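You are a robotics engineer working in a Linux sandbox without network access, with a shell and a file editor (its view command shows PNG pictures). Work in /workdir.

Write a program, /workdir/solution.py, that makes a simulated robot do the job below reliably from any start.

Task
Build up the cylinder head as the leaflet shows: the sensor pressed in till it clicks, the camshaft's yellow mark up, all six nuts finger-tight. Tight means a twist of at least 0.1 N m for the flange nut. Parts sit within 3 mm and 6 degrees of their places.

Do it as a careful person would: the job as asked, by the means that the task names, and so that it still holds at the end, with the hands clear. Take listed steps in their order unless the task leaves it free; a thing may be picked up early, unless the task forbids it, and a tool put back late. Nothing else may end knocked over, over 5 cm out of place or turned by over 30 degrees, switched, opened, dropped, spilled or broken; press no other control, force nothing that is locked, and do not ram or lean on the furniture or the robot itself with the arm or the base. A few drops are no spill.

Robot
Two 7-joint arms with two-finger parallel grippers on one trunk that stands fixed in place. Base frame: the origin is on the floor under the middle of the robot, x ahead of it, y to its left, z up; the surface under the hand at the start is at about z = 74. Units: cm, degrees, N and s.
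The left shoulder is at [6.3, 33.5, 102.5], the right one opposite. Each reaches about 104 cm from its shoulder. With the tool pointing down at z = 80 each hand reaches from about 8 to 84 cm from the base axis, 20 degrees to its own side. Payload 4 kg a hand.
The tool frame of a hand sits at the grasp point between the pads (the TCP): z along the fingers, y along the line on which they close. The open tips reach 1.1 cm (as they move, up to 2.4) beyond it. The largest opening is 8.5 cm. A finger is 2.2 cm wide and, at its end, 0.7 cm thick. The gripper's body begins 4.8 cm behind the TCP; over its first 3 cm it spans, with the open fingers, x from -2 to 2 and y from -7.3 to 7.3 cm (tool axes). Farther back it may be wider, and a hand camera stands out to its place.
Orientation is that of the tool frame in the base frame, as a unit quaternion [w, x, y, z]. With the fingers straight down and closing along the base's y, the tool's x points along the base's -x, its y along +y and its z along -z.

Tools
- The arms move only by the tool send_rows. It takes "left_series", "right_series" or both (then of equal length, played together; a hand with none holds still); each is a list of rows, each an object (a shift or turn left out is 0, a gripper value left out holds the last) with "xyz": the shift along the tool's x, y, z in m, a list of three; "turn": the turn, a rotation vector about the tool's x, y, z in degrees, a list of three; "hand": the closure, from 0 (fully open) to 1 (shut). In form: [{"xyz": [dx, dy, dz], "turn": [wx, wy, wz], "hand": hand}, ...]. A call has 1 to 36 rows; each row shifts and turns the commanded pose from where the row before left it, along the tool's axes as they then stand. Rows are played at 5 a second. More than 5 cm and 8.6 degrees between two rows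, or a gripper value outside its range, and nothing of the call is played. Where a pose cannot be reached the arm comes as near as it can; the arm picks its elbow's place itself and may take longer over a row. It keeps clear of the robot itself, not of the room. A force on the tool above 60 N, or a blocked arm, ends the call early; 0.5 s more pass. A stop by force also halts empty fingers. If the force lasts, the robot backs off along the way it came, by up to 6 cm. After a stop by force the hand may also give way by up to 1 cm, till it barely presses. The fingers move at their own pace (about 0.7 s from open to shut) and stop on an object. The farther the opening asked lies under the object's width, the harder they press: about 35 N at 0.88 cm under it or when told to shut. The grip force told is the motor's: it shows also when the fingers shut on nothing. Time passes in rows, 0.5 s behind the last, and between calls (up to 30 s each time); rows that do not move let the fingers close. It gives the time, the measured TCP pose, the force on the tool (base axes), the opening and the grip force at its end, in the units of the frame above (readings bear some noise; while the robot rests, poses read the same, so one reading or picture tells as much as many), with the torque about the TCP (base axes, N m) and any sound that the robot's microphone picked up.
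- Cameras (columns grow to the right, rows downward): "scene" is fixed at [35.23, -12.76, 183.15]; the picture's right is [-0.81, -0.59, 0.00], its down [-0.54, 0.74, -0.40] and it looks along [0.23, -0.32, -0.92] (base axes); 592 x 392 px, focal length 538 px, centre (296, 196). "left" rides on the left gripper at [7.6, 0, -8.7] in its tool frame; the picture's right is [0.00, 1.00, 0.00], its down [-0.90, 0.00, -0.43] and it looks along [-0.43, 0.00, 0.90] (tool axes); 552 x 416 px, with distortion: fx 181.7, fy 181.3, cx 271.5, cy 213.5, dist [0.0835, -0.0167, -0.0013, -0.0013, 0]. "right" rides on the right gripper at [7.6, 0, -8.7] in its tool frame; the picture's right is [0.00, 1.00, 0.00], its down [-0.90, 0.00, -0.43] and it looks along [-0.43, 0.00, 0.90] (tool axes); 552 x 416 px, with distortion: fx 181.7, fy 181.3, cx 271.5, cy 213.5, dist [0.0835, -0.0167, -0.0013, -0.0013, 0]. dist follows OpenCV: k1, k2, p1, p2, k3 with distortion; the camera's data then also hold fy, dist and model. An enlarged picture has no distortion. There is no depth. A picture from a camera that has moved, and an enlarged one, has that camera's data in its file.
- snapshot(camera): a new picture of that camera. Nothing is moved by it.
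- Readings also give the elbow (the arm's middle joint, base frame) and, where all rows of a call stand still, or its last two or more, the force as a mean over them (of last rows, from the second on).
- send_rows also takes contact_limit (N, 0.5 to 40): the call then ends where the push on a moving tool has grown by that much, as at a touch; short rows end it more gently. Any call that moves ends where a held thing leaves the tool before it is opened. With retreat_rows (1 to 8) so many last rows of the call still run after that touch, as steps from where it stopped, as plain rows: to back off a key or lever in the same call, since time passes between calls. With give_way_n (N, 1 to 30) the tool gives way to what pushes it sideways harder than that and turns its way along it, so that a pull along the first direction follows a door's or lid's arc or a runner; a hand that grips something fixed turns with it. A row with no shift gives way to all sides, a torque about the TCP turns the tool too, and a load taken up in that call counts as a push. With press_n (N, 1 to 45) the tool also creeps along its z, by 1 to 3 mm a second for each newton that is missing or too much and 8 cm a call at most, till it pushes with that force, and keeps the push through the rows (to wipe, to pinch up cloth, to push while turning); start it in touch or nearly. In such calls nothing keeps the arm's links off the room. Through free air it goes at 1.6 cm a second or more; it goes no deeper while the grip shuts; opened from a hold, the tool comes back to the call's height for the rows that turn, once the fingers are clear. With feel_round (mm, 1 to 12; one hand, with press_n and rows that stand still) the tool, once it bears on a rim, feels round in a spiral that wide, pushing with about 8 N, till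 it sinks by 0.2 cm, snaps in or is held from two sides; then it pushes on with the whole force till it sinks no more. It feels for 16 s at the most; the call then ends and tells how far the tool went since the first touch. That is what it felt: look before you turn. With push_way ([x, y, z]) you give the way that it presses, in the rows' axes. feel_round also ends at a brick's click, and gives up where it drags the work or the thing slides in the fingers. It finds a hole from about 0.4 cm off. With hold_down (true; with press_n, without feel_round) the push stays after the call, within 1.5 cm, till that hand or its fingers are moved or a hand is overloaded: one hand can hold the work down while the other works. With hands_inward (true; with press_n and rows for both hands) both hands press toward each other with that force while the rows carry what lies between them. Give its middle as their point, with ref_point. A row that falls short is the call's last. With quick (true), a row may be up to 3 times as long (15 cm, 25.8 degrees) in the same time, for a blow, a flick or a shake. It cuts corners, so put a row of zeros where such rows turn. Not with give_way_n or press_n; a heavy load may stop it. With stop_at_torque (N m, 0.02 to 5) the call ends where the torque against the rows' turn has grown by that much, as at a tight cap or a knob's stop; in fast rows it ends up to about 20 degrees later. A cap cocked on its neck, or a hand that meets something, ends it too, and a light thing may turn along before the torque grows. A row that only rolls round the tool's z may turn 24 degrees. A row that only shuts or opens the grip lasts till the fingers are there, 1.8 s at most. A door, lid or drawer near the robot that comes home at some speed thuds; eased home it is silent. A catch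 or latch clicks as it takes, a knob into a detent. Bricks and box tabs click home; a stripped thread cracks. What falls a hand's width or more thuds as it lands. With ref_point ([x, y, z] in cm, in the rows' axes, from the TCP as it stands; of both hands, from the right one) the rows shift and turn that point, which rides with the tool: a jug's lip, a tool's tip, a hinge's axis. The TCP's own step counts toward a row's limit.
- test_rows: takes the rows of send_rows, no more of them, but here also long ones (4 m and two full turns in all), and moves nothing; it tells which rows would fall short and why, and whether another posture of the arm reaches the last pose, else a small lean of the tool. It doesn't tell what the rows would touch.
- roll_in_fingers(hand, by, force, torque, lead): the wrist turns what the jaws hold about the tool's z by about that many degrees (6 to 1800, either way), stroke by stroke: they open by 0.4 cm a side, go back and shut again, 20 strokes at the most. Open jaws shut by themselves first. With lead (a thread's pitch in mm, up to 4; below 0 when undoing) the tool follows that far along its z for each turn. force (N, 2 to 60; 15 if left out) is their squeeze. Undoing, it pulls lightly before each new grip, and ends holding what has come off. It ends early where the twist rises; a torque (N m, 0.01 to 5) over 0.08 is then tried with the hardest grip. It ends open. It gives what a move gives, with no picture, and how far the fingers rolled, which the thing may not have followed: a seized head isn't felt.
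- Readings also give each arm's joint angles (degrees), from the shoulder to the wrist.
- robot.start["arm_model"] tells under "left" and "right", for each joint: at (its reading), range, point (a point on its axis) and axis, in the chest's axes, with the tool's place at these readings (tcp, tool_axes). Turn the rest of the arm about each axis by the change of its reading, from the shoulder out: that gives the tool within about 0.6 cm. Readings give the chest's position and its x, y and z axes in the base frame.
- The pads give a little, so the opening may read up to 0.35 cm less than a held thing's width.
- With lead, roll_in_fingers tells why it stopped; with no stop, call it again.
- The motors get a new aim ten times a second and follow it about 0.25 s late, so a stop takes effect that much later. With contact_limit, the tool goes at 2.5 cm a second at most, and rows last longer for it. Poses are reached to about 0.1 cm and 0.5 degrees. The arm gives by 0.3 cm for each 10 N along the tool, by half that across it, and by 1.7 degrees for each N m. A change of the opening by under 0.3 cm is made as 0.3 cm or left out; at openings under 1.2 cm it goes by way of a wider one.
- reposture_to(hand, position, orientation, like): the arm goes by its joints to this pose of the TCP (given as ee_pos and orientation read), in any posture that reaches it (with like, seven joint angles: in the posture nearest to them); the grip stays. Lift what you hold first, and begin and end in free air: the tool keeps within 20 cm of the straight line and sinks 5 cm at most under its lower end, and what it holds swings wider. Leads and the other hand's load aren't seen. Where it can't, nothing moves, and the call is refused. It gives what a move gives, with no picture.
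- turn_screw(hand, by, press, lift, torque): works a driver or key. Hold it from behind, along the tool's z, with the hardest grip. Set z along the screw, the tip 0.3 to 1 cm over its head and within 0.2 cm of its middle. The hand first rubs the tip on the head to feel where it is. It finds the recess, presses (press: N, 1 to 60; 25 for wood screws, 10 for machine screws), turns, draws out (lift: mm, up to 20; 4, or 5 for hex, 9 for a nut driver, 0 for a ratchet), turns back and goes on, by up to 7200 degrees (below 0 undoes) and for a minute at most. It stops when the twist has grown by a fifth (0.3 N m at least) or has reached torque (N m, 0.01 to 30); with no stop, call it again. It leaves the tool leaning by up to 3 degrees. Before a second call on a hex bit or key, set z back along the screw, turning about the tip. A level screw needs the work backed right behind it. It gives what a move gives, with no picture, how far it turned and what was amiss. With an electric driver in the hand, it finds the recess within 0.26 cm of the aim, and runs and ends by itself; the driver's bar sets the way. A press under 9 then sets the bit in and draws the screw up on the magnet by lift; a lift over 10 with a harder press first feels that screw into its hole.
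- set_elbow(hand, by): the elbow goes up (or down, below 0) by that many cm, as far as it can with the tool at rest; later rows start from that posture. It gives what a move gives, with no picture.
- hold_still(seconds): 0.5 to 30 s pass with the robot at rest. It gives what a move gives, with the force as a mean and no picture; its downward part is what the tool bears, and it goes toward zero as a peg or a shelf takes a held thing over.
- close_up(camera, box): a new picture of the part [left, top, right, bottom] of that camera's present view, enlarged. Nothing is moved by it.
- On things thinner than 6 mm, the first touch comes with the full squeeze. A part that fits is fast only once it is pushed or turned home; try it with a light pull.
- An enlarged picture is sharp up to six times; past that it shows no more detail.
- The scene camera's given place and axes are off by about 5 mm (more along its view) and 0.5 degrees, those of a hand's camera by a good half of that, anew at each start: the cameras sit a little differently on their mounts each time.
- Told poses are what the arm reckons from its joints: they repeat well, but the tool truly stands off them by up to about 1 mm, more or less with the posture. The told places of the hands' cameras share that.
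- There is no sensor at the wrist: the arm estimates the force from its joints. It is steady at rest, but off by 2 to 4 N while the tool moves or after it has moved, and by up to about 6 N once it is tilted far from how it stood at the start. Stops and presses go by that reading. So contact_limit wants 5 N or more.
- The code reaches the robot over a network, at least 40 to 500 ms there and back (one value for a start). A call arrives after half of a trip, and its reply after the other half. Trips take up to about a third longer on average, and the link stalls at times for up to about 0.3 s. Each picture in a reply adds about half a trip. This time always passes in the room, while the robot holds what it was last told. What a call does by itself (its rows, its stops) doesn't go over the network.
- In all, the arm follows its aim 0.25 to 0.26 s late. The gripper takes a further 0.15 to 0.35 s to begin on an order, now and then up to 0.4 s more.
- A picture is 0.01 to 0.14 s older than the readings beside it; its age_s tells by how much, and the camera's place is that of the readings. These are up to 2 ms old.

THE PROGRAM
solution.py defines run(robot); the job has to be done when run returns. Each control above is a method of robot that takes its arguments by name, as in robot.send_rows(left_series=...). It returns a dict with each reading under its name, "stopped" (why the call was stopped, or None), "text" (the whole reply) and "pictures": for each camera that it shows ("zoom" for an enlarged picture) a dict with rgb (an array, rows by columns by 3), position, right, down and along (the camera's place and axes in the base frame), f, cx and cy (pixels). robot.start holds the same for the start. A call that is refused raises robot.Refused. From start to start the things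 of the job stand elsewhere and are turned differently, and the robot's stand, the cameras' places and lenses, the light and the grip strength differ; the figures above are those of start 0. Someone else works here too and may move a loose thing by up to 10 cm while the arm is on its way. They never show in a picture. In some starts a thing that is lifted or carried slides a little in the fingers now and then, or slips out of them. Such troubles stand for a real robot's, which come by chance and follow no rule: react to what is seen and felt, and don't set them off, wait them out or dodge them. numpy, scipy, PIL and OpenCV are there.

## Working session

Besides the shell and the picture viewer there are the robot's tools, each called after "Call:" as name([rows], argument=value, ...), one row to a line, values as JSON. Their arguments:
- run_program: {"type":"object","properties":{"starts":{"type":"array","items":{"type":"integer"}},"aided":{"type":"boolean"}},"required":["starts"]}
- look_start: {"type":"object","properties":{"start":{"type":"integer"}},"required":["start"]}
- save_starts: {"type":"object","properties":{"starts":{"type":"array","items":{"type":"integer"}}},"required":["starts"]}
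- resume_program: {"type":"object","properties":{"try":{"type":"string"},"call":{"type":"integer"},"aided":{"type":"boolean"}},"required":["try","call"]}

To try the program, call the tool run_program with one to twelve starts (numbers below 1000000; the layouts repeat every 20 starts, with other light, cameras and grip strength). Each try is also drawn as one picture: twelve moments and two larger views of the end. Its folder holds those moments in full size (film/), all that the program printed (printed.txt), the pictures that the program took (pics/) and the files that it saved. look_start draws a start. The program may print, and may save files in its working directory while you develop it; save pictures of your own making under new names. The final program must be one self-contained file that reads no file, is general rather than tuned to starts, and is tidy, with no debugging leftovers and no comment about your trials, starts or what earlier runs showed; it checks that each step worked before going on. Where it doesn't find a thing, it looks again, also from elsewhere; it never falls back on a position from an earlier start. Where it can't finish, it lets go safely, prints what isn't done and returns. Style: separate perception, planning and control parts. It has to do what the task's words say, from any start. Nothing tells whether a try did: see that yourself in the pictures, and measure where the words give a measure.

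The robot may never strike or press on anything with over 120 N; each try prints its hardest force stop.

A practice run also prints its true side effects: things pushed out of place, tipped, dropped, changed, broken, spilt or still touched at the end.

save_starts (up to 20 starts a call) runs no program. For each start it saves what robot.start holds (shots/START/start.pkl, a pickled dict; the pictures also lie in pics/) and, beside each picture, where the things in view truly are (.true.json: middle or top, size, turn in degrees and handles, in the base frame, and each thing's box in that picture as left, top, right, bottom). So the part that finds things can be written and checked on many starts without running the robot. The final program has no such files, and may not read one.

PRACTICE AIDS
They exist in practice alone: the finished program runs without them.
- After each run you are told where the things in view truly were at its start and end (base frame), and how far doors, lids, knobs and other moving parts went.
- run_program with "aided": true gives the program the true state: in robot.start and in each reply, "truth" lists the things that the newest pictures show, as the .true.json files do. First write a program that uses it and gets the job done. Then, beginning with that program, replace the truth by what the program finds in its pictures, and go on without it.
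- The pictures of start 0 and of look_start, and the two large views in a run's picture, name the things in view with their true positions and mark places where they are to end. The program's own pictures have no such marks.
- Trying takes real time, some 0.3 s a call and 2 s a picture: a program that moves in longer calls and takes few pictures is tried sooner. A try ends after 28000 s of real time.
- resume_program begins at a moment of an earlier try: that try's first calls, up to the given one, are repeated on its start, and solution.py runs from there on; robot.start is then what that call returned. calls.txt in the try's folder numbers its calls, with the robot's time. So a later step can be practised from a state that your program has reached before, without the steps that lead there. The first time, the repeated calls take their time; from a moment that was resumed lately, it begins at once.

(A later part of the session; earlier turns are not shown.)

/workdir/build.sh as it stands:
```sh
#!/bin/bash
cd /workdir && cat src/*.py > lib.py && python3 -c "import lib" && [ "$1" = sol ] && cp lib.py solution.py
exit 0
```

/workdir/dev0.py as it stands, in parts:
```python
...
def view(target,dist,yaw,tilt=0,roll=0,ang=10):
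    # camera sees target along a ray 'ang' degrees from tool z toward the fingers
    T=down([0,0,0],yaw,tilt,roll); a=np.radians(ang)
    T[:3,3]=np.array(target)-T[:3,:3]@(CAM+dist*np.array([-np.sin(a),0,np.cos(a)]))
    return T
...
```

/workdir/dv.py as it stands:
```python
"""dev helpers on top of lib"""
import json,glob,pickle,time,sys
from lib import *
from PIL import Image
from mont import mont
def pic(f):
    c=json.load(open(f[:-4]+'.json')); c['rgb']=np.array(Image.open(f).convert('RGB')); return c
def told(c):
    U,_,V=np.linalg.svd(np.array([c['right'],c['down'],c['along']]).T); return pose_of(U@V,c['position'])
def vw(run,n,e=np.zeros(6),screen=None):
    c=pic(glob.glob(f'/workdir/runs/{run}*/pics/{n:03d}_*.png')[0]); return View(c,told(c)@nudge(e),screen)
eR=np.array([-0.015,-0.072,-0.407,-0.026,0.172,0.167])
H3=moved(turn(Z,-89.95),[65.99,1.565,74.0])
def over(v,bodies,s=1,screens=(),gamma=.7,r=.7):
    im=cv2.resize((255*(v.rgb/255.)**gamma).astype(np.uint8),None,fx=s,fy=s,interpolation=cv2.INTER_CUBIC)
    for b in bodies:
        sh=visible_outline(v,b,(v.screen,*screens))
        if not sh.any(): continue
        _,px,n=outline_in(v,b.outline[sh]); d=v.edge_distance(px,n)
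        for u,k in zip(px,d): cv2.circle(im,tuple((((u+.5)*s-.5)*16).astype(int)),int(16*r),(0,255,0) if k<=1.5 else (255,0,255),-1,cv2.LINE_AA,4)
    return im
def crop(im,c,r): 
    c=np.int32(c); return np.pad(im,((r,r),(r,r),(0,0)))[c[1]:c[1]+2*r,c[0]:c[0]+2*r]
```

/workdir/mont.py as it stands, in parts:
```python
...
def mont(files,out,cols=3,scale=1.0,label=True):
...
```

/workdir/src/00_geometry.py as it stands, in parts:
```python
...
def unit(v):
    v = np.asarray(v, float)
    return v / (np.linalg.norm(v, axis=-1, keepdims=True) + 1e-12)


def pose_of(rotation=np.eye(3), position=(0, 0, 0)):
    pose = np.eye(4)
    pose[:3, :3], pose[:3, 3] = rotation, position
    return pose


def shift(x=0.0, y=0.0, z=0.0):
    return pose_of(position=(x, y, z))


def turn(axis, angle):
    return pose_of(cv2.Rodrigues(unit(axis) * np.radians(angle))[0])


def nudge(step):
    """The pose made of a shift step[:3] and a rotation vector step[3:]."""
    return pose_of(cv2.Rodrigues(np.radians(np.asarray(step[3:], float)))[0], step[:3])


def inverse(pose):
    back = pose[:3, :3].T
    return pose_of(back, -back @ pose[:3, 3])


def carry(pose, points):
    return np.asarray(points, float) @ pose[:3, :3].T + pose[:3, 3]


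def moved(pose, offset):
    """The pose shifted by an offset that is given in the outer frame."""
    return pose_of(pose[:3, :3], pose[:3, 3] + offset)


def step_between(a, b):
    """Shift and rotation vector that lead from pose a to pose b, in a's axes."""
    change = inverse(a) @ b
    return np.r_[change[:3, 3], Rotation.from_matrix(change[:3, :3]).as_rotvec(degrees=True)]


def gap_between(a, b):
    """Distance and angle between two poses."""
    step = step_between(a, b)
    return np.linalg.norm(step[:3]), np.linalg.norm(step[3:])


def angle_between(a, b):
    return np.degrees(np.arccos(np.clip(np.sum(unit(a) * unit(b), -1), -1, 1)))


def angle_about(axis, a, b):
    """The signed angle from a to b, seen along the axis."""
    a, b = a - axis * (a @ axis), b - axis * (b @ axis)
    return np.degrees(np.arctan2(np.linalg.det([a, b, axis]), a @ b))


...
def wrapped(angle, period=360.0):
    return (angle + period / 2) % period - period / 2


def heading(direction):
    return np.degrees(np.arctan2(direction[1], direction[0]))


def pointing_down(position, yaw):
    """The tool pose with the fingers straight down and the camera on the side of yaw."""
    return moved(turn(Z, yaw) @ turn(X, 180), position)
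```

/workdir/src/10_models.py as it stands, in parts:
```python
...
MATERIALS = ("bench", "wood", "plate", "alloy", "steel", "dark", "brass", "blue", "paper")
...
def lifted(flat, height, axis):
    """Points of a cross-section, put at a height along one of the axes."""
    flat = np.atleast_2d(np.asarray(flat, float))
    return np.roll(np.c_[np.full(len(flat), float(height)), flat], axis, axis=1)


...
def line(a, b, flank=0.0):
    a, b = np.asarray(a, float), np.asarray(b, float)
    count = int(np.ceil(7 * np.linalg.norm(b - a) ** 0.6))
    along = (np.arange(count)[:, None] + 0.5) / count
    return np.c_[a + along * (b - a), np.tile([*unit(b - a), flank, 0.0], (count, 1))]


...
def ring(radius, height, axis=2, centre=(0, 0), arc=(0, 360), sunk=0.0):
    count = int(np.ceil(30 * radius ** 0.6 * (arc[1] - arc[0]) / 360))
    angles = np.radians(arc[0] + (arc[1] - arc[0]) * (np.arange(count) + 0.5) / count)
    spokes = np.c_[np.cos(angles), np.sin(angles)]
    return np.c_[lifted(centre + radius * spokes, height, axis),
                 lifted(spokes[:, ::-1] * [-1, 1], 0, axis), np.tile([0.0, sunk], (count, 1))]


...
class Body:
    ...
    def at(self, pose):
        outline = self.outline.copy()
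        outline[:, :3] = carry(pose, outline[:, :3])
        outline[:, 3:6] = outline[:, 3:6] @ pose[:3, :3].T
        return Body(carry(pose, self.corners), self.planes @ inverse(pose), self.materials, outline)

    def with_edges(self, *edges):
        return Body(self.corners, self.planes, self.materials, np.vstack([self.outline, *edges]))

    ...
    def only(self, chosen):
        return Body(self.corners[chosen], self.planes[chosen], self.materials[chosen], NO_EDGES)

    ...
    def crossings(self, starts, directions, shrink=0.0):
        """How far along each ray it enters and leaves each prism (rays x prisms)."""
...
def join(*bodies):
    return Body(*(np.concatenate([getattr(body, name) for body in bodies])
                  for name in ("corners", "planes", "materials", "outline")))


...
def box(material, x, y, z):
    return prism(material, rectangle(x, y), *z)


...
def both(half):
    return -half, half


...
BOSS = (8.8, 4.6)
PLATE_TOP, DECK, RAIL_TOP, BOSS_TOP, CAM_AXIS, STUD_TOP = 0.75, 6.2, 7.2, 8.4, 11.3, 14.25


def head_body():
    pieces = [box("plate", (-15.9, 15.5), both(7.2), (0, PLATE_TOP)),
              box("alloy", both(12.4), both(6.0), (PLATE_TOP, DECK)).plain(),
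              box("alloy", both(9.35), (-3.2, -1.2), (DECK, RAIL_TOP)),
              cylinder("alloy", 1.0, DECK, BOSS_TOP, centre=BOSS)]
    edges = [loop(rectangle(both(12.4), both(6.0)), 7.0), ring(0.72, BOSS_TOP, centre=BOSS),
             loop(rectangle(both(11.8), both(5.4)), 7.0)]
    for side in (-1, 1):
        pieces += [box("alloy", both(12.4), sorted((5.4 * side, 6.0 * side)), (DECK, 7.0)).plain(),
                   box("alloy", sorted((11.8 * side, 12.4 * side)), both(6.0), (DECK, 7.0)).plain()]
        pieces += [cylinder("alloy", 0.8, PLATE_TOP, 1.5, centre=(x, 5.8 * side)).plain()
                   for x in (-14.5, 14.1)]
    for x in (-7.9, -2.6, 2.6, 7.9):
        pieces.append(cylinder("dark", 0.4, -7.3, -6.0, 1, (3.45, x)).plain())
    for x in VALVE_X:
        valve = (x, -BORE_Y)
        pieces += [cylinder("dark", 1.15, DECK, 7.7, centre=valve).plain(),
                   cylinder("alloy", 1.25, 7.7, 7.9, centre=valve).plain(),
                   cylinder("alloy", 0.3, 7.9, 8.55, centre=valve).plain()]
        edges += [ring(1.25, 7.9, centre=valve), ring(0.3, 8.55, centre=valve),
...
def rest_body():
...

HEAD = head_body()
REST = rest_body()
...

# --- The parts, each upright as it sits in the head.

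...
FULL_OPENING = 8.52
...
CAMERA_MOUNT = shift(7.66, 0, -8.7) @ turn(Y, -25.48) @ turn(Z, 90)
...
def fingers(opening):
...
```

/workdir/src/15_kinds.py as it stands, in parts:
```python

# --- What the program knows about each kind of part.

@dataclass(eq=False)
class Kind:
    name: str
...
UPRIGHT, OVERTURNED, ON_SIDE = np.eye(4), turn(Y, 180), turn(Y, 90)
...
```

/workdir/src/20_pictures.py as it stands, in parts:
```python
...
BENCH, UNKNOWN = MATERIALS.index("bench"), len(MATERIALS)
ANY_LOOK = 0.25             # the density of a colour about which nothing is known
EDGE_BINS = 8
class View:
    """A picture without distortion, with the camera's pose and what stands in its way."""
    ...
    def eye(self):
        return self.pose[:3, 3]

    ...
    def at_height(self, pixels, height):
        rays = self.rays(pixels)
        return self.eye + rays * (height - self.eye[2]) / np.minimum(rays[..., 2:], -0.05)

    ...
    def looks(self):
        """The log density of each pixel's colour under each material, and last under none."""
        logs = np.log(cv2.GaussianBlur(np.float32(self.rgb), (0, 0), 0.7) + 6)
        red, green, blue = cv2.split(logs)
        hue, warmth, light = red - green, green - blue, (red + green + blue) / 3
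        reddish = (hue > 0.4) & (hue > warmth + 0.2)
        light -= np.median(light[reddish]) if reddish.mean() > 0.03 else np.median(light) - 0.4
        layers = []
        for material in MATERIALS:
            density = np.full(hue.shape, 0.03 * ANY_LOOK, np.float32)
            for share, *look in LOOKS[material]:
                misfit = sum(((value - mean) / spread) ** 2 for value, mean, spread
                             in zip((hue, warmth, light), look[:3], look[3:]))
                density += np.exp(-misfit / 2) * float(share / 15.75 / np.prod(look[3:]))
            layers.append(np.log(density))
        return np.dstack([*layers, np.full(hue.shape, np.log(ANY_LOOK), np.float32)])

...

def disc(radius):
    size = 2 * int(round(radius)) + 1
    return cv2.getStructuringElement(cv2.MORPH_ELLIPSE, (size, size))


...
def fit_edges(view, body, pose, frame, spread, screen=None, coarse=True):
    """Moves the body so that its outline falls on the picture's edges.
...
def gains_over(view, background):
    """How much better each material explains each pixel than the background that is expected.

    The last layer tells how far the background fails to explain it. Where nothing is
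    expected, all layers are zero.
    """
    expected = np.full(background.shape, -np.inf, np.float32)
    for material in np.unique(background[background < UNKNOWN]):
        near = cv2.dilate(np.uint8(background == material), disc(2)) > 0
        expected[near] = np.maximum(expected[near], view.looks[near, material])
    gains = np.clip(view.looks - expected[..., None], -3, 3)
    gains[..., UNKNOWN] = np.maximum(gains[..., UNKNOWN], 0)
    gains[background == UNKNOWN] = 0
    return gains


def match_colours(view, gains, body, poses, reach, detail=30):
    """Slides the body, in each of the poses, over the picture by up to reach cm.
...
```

View /workdir/v/a.png

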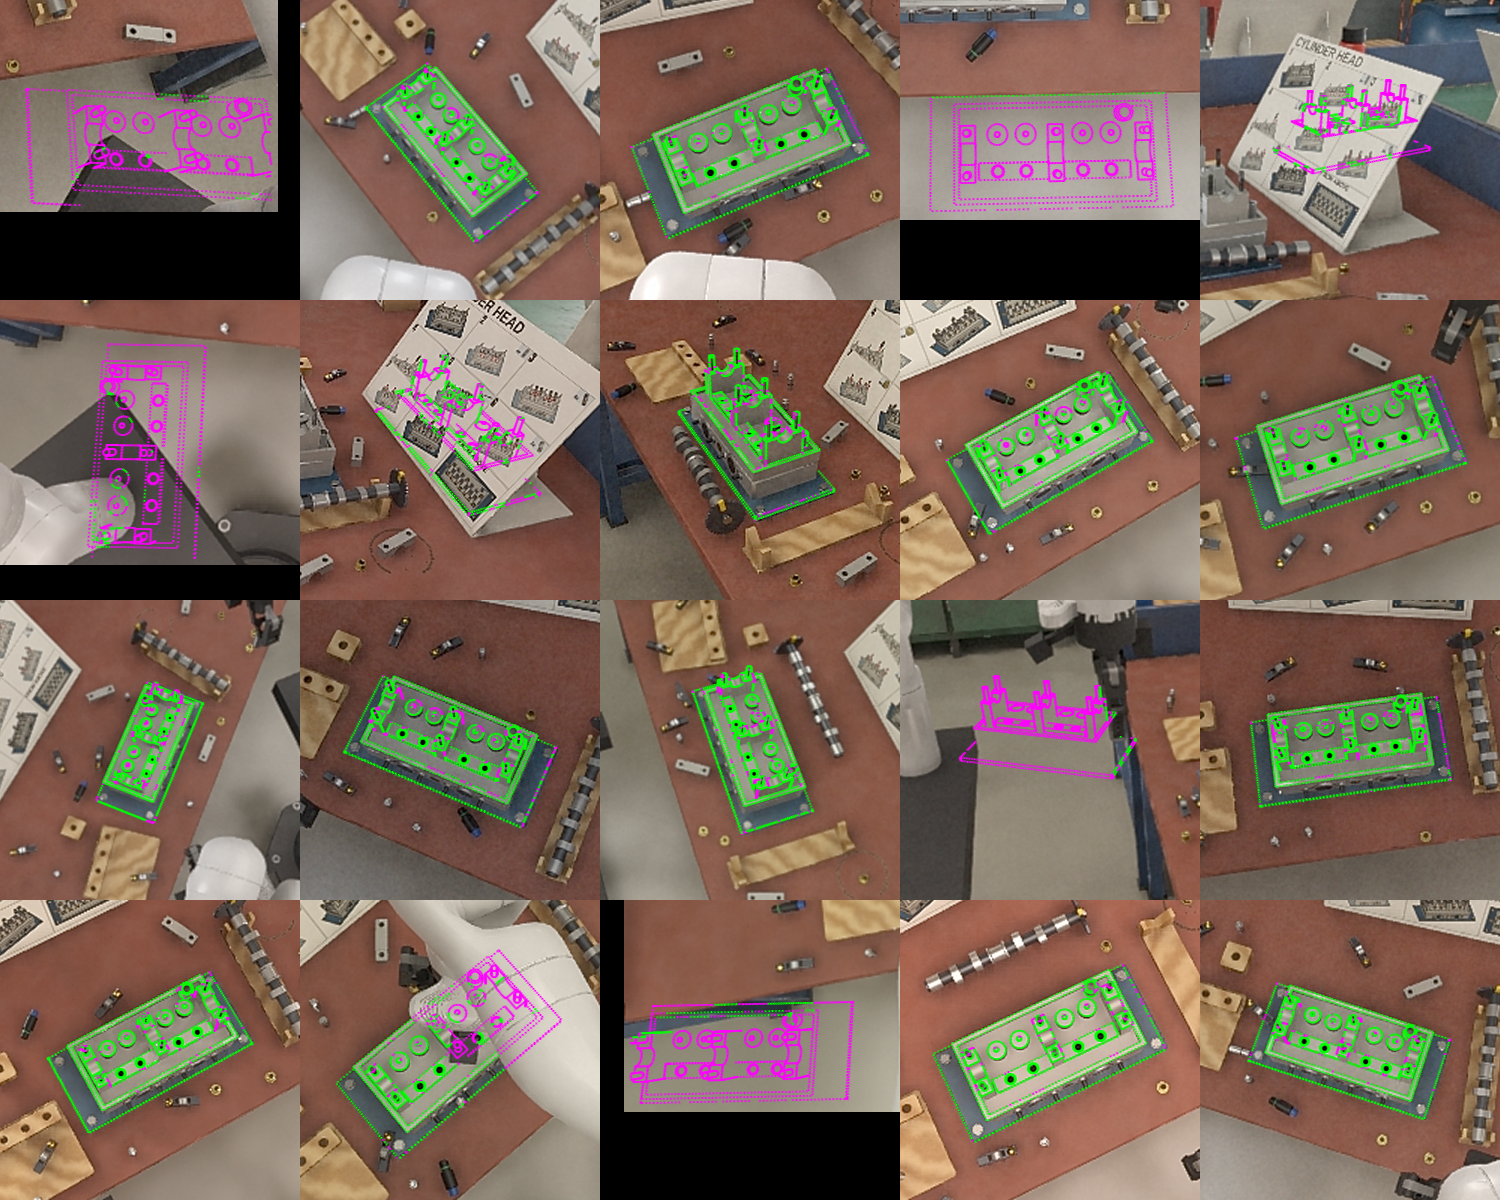

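```bash
cd /workdir && python3 - <<'EOF'
import re
s=open('src/10_models.py').read()
s=s.replace('box("plate", (-15.9, 15.5), both(7.2)','box("plate", both(15.9), both(7.2)').replace("for x in (-14.5, 14.1)]","for x in both(14.3)]")
a=s.index("HEAD = head_body()"); b=s.index("# --- The parts, each upright")
s=s[:a].rstrip()+'''


def tray_body():
    return join(box("wood", both(8.35), both(6.8), (0, 0.9)),
                box("wood", both(7.85), (3.25, 6.15), (0.9, 2.45)))


def block_body():
    return box("wood", both(2.1), both(2.1), (0, 2.4)).with_edges(ring(0.75, 2.4))


def leaflet_body():
    return box("paper", both(21.0), (0, 0.4), (0.2, 29.9)).at(turn(X, -30))


'''+s[b:]
s=s.replace("8.4, 11.3, 14.25\n","8.4, 11.3, 14.25\nREST_AXIS = 4.1\n")
s+='''

class Relief:
    """The heights of the tops of things, on a grid that is laid out along the head's axes."""

    CELL, LOW, HIGH = 0.1, np.array([-80.0, -40.0]), np.array([85.0, 50.0])

    def __init__(self, frame, heights=None):
        self.frame = frame
        shape = np.int32((self.HIGH - self.LOW) / self.CELL)[::-1]
        self.heights = np.full(shape, frame[2, 3], np.float32) if heights is None else heights
        self.to_cells = np.float32(shift(*-self.LOW) @ inverse(frame))[:2] / np.float32(self.CELL)

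    def cells(self, points):
        return np.float32(points) @ self.to_cells[:, :3].T + self.to_cells[:, 3]

    def raised_by(self, *bodies):
        heights = self.heights.copy()
        for body in bodies:
            for index, cells in enumerate(self.cells(body.corners)):
                low = np.maximum(np.int32(cells.min(0)), 0)
                high = np.minimum(np.int32(cells.max(0)) + 2, heights.shape[::-1])
                if np.any(high <= low):
                    continue
                rows, columns = np.mgrid[low[1]:high[1], low[0]:high[0]]
                flat = np.c_[columns.ravel(), rows.ravel()] * self.CELL + self.LOW
                starts = carry(self.frame, lifted(flat, 0, 2)) * [1, 1, 0]
                enter, leave = body.only([index]).crossings(starts, [Z], -0.03)
                patch = heights[low[1]:high[1], low[0]:high[0]]
                np.maximum(patch, np.where(leave > enter, leave - 0.03, 0).reshape(patch.shape), out=patch)
        return Relief(self.frame, heights)

    def widened(self, margin):
        return Relief(self.frame, cv2.dilate(self.heights, disc(margin / self.CELL)))

    def under(self, points):
        cells = self.cells(points)
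        return cv2.remap(self.heights, cells.reshape(-1, *cells.shape[-2:]), None, cv2.INTER_NEAREST,
                         borderMode=cv2.BORDER_REPLICATE).reshape(cells.shape[:-1])

    def clearance(self, poses, points):
        """For each pose, how far the lowest of the points that it carries stays above the tops."""
        points = np.float32(np.c_[points, np.ones(len(points))].T)
        least = [np.zeros(0)]
        for start in range(0, len(poses), 500):
            some = np.float32(poses[start:start + 500])
            columns, rows = ((axis @ some) @ points for axis in self.to_cells)
            tops = cv2.remap(self.heights, columns, rows, cv2.INTER_NEAREST, borderMode=cv2.BORDER_REPLICATE)
            least.append((some[:, 2] @ points - tops).min(1))
        return np.concatenate(least)


def disc(radius):
    size = 2 * int(round(radius)) + 1
    return cv2.getStructuringElement(cv2.MORPH_ELLIPSE, (size, size))
'''
open('src/10_models.py','w').write(s)
s=open('src/20_pictures.py').read()
a=s.index("def disc(radius)"); b=s.index("@dataclass\nclass Fit")
s=s[:a]+s[b:]
s=s.replace('''    gains = np.clip(view.looks - expected[..., None], -3, 3)
    gains[..., UNKNOWN] = np.maximum(gains[..., UNKNOWN], 0)
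''','''    gains = np.clip(view.looks - np.maximum(expected, np.log(ANY_LOOK))[..., None], -3, 3)
    gains[..., UNKNOWN] = np.clip(np.log(ANY_LOOK) - expected, 0, 3)
''')
open('src/20_pictures.py','w').write(s)
s=open('src/15_kinds.py').read()
s=s.replace("# --- What the program knows about each kind of part.","# --- What the program knows about each kind of thing.")
s+='''
HEAD = Kind("cylinder head", head_body(), (0, 0, 0), 1, [(UPRIGHT, 1)])
LEAFLET = Kind("leaflet", leaflet_body(), (0, 0, 0), 1, [(UPRIGHT, 1)])
TRAY = Kind("tray", tray_body(), (0, 0, 0), 1, [(UPRIGHT, 1)])
REST = Kind("camshaft rest", rest_body(), (0, 0, 0), 2, [(UPRIGHT, 2)])
BLOCK = Kind("block", block_body(), (0, 0, 0), 4, [(UPRIGHT, 4)])
WOODEN_KINDS = (TRAY, REST, BLOCK)


@dataclass(eq=False)
class Thing:
    kind: Kind
    pose: np.ndarray
    support: float = 1.0    # the share of its outline that the last picture bore out

    @property
    def body(self):
        return self.kind.body.at(self.pose)

    @property
    def middle(self):
        return carry(self.pose, self.kind.middle)
'''
open('src/15_kinds.py','w').write(s)
EOF
cat > src/30_reach.py <<'EOF'


# ======================================================================================
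# Planning: what the arms can reach, and the ways between poses
# ======================================================================================

class Reach:
    """An arm's posture for a pose of its tool, with the elbow straight above the shoulder's line."""

    def __init__(self, start, side):
        chest = pose_of(np.array(start["chest axes"]).T, start["chest position"])
        model = start["arm_model"][side]
        joints, tcp = carry(chest, model["point"]), carry(chest, model["tcp"])
        self.sign = -np.sign(model["axis"][0][2])
        self.shoulder = np.array([*joints[0, :2], joints[1, 2]])
        self.upper, self.lower, self.tool = (
            np.linalg.norm(a - b) for a, b in ((joints[1], joints[3]), (joints[3], joints[5]), (joints[5], tcp)))
        self.longest = self.upper + self.lower - 0.5

    def wrist(self, poses):
        return poses[..., :3, 3] - self.tool * poses[..., :3, 2]

    def posture(self, poses):
        """The wrist's distance, the elbow's place, the wrist's bend in the arm's plane and in
        all, and the twist of the last joint."""
        wrist, fingers_way = self.wrist(poses), poses[..., :3, 2]
        distance = np.linalg.norm(wrist - self.shoulder, axis=-1)
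        out = unit(wrist - self.shoulder)
        hinge = unit(np.cross(Z, out))
        along = np.clip((self.upper ** 2 - self.lower ** 2 + distance ** 2) / (2 * distance),
                        -self.upper, self.upper)[..., None]
        elbow = self.shoulder + along * out + np.sqrt(self.upper ** 2 - along ** 2) * np.cross(out, hinge)
        forearm = unit(wrist - elbow)
        below = np.cross(hinge, forearm)
        dip = np.arctan2(np.sum(fingers_way * below, -1), np.sum(fingers_way * forearm, -1))
        raised = np.maximum(np.radians(20) - dip, 0)[..., None]
        bend_axis = np.cross(np.cos(raised) * forearm - np.sin(raised) * below, fingers_way)
        twist = np.arctan2(-np.sum(bend_axis * poses[..., :3, 0], -1), -np.sum(bend_axis * poses[..., :3, 1], -1))
        return distance, elbow, np.degrees(dip), angle_between(forearm, fingers_way), np.degrees(twist)

    def twist(self, pose):
        return self.posture(pose)[4]

    def strain(self, poses):
        """How awkward each pose is for the arm; infinite where it is out of reach."""
        distance, _, dip, bend, twist = self.posture(poses)
        strain = (np.maximum(distance - self.longest + 2, 0) / 4 + (twist / 170) ** 4
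                  + np.maximum(25 - dip, 0) / 30)
        fine = (distance < self.longest) & (distance > 28) & (dip > 0) & (bend < 110) & (np.abs(twist) < 148)
        return np.where(fine, strain, np.inf)

    def leaned_in(self, pose):
        """The pose, leaned about its TCP as little as brings the wrist within reach."""
        for _ in range(40):
            excess = np.linalg.norm(self.wrist(pose) - self.shoulder) - self.longest
            if excess < 0.02:
                break
            axis = np.cross(pose[:3, 2], pose[:3, 3] - self.shoulder)
            lean = turn(axis, min(np.degrees(excess / self.tool), 5))
            pose = pose_of(lean[:3, :3] @ pose[:3, :3], pose[:3, 3])
        return pose

    def joints(self, pose):
        """The seven joint angles of the posture."""
        _, elbow, _, bend, twist = self.posture(pose)
        upper, forearm = unit(elbow - self.shoulder), unit(self.wrist(pose) - elbow)
        roll = angle_about(forearm, np.cross(upper, forearm), np.cross(forearm, pose[:3, 2]))
        return [float(angle) for angle in (
            -self.sign * heading(upper), angle_between(upper, Z), 0, angle_between(upper, forearm),
            self.sign * roll, bend, self.sign * twist)]

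    def swing(self, start, goal, start_twist, count=24):
        """Poses on the straight line from start to goal that keep the last joint in its range."""
        axis = np.cross(start[:3, 2], goal[:3, 2])
        lean, goal_twist = angle_between(start[:3, 2], goal[:3, 2]), self.twist(goal)
        start_twist += wrapped(self.twist(start) - start_twist)
        poses = []
        for part in np.linspace(0, 1, count + 1):
            pose = pose_of(turn(axis, lean * part)[:3, :3] @ start[:3, :3],
                           start[:3, 3] + part * (goal[:3, 3] - start[:3, 3]))
            pose = pose @ turn(Z, start_twist + part * (goal_twist - start_twist) - self.twist(pose))
            poses.append(pose)
        return np.array(poses)

    def parking(self):
        side = np.sign(self.shoulder[1])
        return pointing_down(self.shoulder + [14, 28 * side, 9], 63 * side)

    def viewpoint(self, target, height):
        """A pose from which the camera sees the target, from as nearly above as the arm reaches."""
        out = unit((target - self.shoulder) * [1, 1, 0])
        for back in np.arange(0, 80, 2.0):
            lean = 12 + np.degrees(np.arctan2(back, height)) / 2 + min(back, 12)
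            tool = pointing_down((0, 0, 0), heading(out)) @ turn(Y, lean)
            pose = moved(tool, target + height * Z - back * out - carry(tool, CAMERA_MOUNT[:3, 3]))
            if np.linalg.norm(self.wrist(pose) - self.shoulder) < self.longest - 1:
                break
        return pose, back
EOF
cat > src/40_arm.py <<'EOF'


# ======================================================================================
# Control: the arms
# ======================================================================================

class Trouble(Exception):
    """A step did not go as planned."""


class Arm:
    """One arm with its gripper and its camera."""

    MOST_ROWS = 36

    def __init__(self, robot, side):
        self.robot, self.side = robot, side
        self.reach = Reach(robot.start, side)
        self.reading = robot.start
        self.lens = robot.start["pictures"][side]
        self.mount = inverse(self.pose) @ camera_pose(self.lens)
        self.aim = self.pose

    def read(self, name):
        return self.reading[f"{self.side}_{name}"]

    @property
    def pose(self):
        w, x, y, z = self.read("orientation")
        return pose_of(Rotation.from_quat([x, y, z, w]).as_matrix(), self.read("ee_pos"))

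    @property
    def opening(self):
        return float(np.clip(self.read("width"), 0, FULL_OPENING))

    @property
    def twist(self):
        return self.reach.sign * self.read("joint angles")[6]

    def send(self, rows, **options):
        """Plays rows. It tells why they were cut short, or None."""
        self.reading = self.robot.send_rows(**{f"{self.side}_series": rows}, **options)
        short = any(f"{self.side} hand out of reach" in key for key in self.reading)
        return self.reading["stopped"] or ("out of reach" if short else None)

    def follow(self, poses, opening=None, rest=False, **options):
        """Takes the tool through the poses, one row for each. It tells why it stopped, or None."""
        steps = [step_between(a, b) for a, b in zip([self.aim, *poses], poses)]
        rows = [{"xyz": (step[:3] / 100).tolist(), "turn": step[3:].tolist()} for step in steps]
        rows += [{}] * rest
        if opening is not None:
            rows[0] = {**rows[0], "hand": closure(opening)}
        for first in range(0, len(rows), self.MOST_ROWS):
            stop = self.send(rows[first:first + self.MOST_ROWS], **options)
            if stop:
                self.aim = self.pose
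                return stop
        self.aim = poses[-1]
        return None

    def grip(self, opening):
        self.send([{"hand": closure(opening)}])
        self.aim = self.pose

    def picture(self, target, scale):
        """A view of the target with about so many pixels for each cm, as far as the camera can."""
        lens, size = self.lens, np.array(self.lens["rgb"].shape[1::-1])
        local = carry(inverse(self.pose @ self.mount), target)
        local[2] = max(local[2], 0.5 * np.linalg.norm(local))
        matrix = np.array([[lens["f"], 0, lens["cx"]], [0, lens["fy"], lens["cy"]], [0, 0, 1]])
        pixel = cv2.projectPoints(local[None], np.zeros(3), np.zeros(3), matrix, np.array(lens["dist"]))[0].ravel()
        half = size / 2 / np.clip(scale * local[2] / lens["f"], 1.15, 6)
        pixel = np.clip(pixel, half, size - half)
        self.reading = self.robot.close_up(
            camera=self.side, box=[int(value) for value in (*(pixel - half), *(pixel + half))])
        self.aim = self.pose
        return View(self.reading["pictures"]["zoom"], self.pose @ self.mount,
                    fingers(self.opening).at(self.pose))


def closure(opening):
    return float(np.clip(1 - opening / FULL_OPENING, 0, 1))


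def paced(poses, stride=4.7, sweep=8.2):
    """Poses along the same way, a row apart, with a gentle start and end."""
    steps = np.array([step_between(a, b) for a, b in zip(poses, poses[1:])])
    lengths = np.maximum(np.linalg.norm(steps[:, :3], axis=1) / stride,
                         np.linalg.norm(steps[:, 3:], axis=1) / sweep) + 1e-9
    marks = np.r_[0, np.cumsum(lengths)]
    speeds = np.ones(int(np.ceil(marks[-1] + 1)) if marks[-1] > 0.5 else 1)
    speeds[[0, -1]] = 0.5
    result = []
    for mark in np.cumsum(speeds) / speeds.sum() * marks[-1]:
        index = min(np.searchsorted(marks, mark, "right") - 1, len(steps) - 1)
        result.append(poses[index] @ nudge(steps[index] * (mark - marks[index]) / lengths[index]))
    return result
EOF
cat > src/25_scene.py <<'EOF'


# ======================================================================================
# Perception: the things on the bench
# ======================================================================================

BENCH_HEIGHT = 74.0


def camera_pose(picture):
    axes = np.array([picture["right"], picture["down"], picture["along"]]).T
    return pose_of(Rotation.from_matrix(axes).as_matrix(), picture["position"])


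def upright_frame(thing):
    return shift(*thing.middle)


def best_fit(view, gains, kind, guesses, slack, screen=None):
    """Of the guessed poses, each sharpened by colours and then by edges, the best borne out."""
    things = [Thing(kind, np.eye(4), 0.0)]
    for pose in guesses:
        middle = shift(*carry(pose, kind.middle))
        turned = [middle @ turn(Z, yaw) @ inverse(middle) @ pose for yaw in range(-8, 9, 4)]
        _, pose = match_colours(view, gains, kind.body, turned, 2.0, 80)[0]
        fit = fit_edges(view, kind.body, pose, shift(*carry(pose, kind.middle)),
                        (0.5, 0.5, slack, 0.1, 0.1, 3), screen)
        things.append(Thing(kind, fit.pose, fit.support))
    return max(things, key=lambda thing: thing.support)


def find_facing(view, kind, material, level):
    """Finds a large thing that faces the robot, starting from patches of one of its materials."""
    gains = gains_over(view, np.full(view.size[::-1], BENCH))
    mask = cv2.morphologyEx(np.uint8(gains[..., MATERIALS.index(material)] > 1.5), cv2.MORPH_OPEN, disc(1))
    spots = view.at_height(np.argwhere(mask)[:, ::-1], level)
    cells, counts = np.unique(np.round(spots[:, :2] / 14), axis=0, return_counts=True)
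    matches = []
    for spot in lifted(cells[counts > 8] * 14, level, 2):
        if 30 < np.hypot(*spot[:2]) < 125:
            poses = [moved(turn(Z, heading(spot) - 90 + yaw), spot) for yaw in range(-72, 73, 12)]
            matches += match_colours(view, gains, kind.body, poses, 16)[:1]
    guesses = []
    for _, pose in sorted(matches, key=lambda match: -match[0]):
        if all(np.any(np.array(gap_between(pose, other)) > (4, 15)) for other in guesses):
            guesses.append(pose)
    return best_fit(view, gains, kind, guesses[:5], 0.3)
EOF
./build.sh; cat > t1.py <<'EOF'
from dv import *
I=[];Hs={}
for s in range(20):
    c=pic(f'shots/{s}/pics/000_scene.png'); v=View(c,told(c)); t=time.time()
    h=find_facing(v,HEAD,'plate',74); t1=time.time()-t
    l=find_facing(v,LEAFLET,'paper',74)
    print(s,h.pose[:3,3].round(1),round(heading(h.pose[:3,0]),1),round(h.support,2),'leaf',step_between(h.pose,l.pose).round(1),round(l.support,2),round(t1,1),round(time.time()-t,1))
    Hs[s]=h.pose
    I.append(over(v,[h.body,l.body],1,r=.6))
mont(I,'v/a.png',5,.6); pickle.dump(Hs,open('heads.pkl','wb'))
EOF
python3 t1.py
```

```text
Traceback (most recent call last):
  File "/workdir/t1.py", line 5, in <module>
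    h=find_facing(v,HEAD,'plate',74); t1=time.time()-t
  File "/workdir/lib.py", line 829, in find_facing
    matches += match_colours(view, gains, kind.body, poses, 16)[:1]
               ~~~~~~~~~~~~~^^^^^^^^^^^^^^^^^^^^^^^^^^^^^^^^^^^
  File "/workdir/lib.py", line 776, in match_colours
    _, score, _, place = cv2.minMaxLoc(cv2.matchTemplate(window, template, cv2.TM_CCORR))
                                       ~~~~~~~~~~~~~~~~~^^^^^^^^^^^^^^^^^^^^^^^^^^^^^^^^
cv2.error: OpenCV(4.12.0) /io/opencv/modules/imgproc/src/templmatch.cpp:1168: error: (-215:Assertion failed) (depth == CV_8U || depth == CV_32F) && type == _templ.type() && _img.dims() <= 2 in function 'matchTemplate'
```

```bash
cd /workdir && python3 - <<'EOF'
s=open('src/20_pictures.py').read()
s=s.replace("ANY_LOOK = 0.25             # the density of a colour about which nothing is known","ANY_LOOK = -1.4             # the log density of a colour about which nothing is known")
s=s.replace("0.03 * ANY_LOOK","0.03 * np.exp(ANY_LOOK)").replace("np.log(ANY_LOOK)","ANY_LOOK")
open('src/20_pictures.py','w').write(s)
EOF
./build.sh; python3 t1.py
```

```text
0 [ 53.6 -46.4  74.1] -134.8 0.79 leaf [-2.  26.3 -0.3 -0.   0.2 -1.9] 0.84 0.9 1.7
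1 [66.  -4.5 74.1] -90.1 0.76 leaf [-50.5 -30.9   0.4  -0.    0.1  60.6] 0.28 0.9 2.0
2 [66.   6.3 74.1] -89.6 0.84 leaf [-11.3  26.8  -0.7   0.    0.  -10.6] 0.94 0.8 1.6
3 [65.1  1.3 74.3] -90.3 0.83 leaf [ 8.4 24.4  0.1  0.1  0.  11.2] 0.96 0.9 1.7
4 [ 94.9 132.4  73.8] 23.1 0.18 leaf [-125.9 -106.9   -0.3   -0.    -0.   -29.8] 0.52 1.1 2.0
5 [57.5 45.  73.4] -45.2 0.77 leaf [-28.8 -37.9   0.7  -0.    0.  101. ] 0.35 0.8 1.7
6 [66.3  6.9 74.2] -90.1 0.71 leaf [ 8.5 25.4 -0.6 -0.  -0.  13. ] 0.34 0.9 2.1
7 [48.5 44.8 74.6] -45.3 0.68 leaf [10.9 20.6  1.   0.   0.  -0.4] 0.99 1.2 2.2
8 [ 51.9 -41.9  74.9] -135.0 0.78 leaf [-3.8 23.  -1.   0.  -0.  -5.9] 0.74 1.1 2.0
9 [ 47.5 -45.4  74.9] -135.0 0.8 leaf [-4.5 28.  -1.   0.   0.  13.5] 0.85 1.0 1.8
10 [ 50.1 -41.8  73.8] -135.4 0.69 leaf [  47.2  -62.2    0.2   -0.     0.  -130.6] 0.07 1.0 2.4
11 [64.9  2.  75.1] -89.9 0.78 leaf [-0.7 28.7 -1.3 -0.  -0.  12.2] 0.79 1.1 1.9
12 [66.   1.4 73.7] -89.8 0.74 leaf [-28.4 -38.5   0.5  -0.    0.  123.3] 0.28 0.8 2.0
13 [66.6  1.7 73.9] -90.4 0.69 leaf [-1.203e+02 -8.810e+01 -1.000e-01 -0.000e+00 -0.000e+00  6.490e+01] 0.47 1.0 2.1
14 [ 51.2 -49.3  74.8] -135.0 0.79 leaf [  35.6  -36.6   -1.1   -0.    -0.  -110.6] 0.27 0.9 1.9
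15 [66.5  0.9 73.5] -90.0 0.8 leaf [-11.3  26.1   0.5  -0.1  -0.   -1.9] 0.97 0.9 1.8
16 [41.9 51.2 73.9] -44.5 0.44 leaf [  0.6  29.   -0.1   0.    0.  -17.3] 0.34 0.7 1.6
17 [66.1 16.6 74.3] -90.1 0.77 leaf [-10.   26.   -0.6  -0.   -0.   13.9] 0.81 0.8 1.8
18 [64.4 -3.4 73.5] -90.5 0.83 leaf [-7.3 27.2  0.3  0.  -0.   3.1] 0.89 0.6 1.4
19 [65.5 -8.  73.8] -90.6 0.8 leaf [ 7.9 25.3  0.1  0.  -0.   5.4] 0.92 1.0 1.9
```

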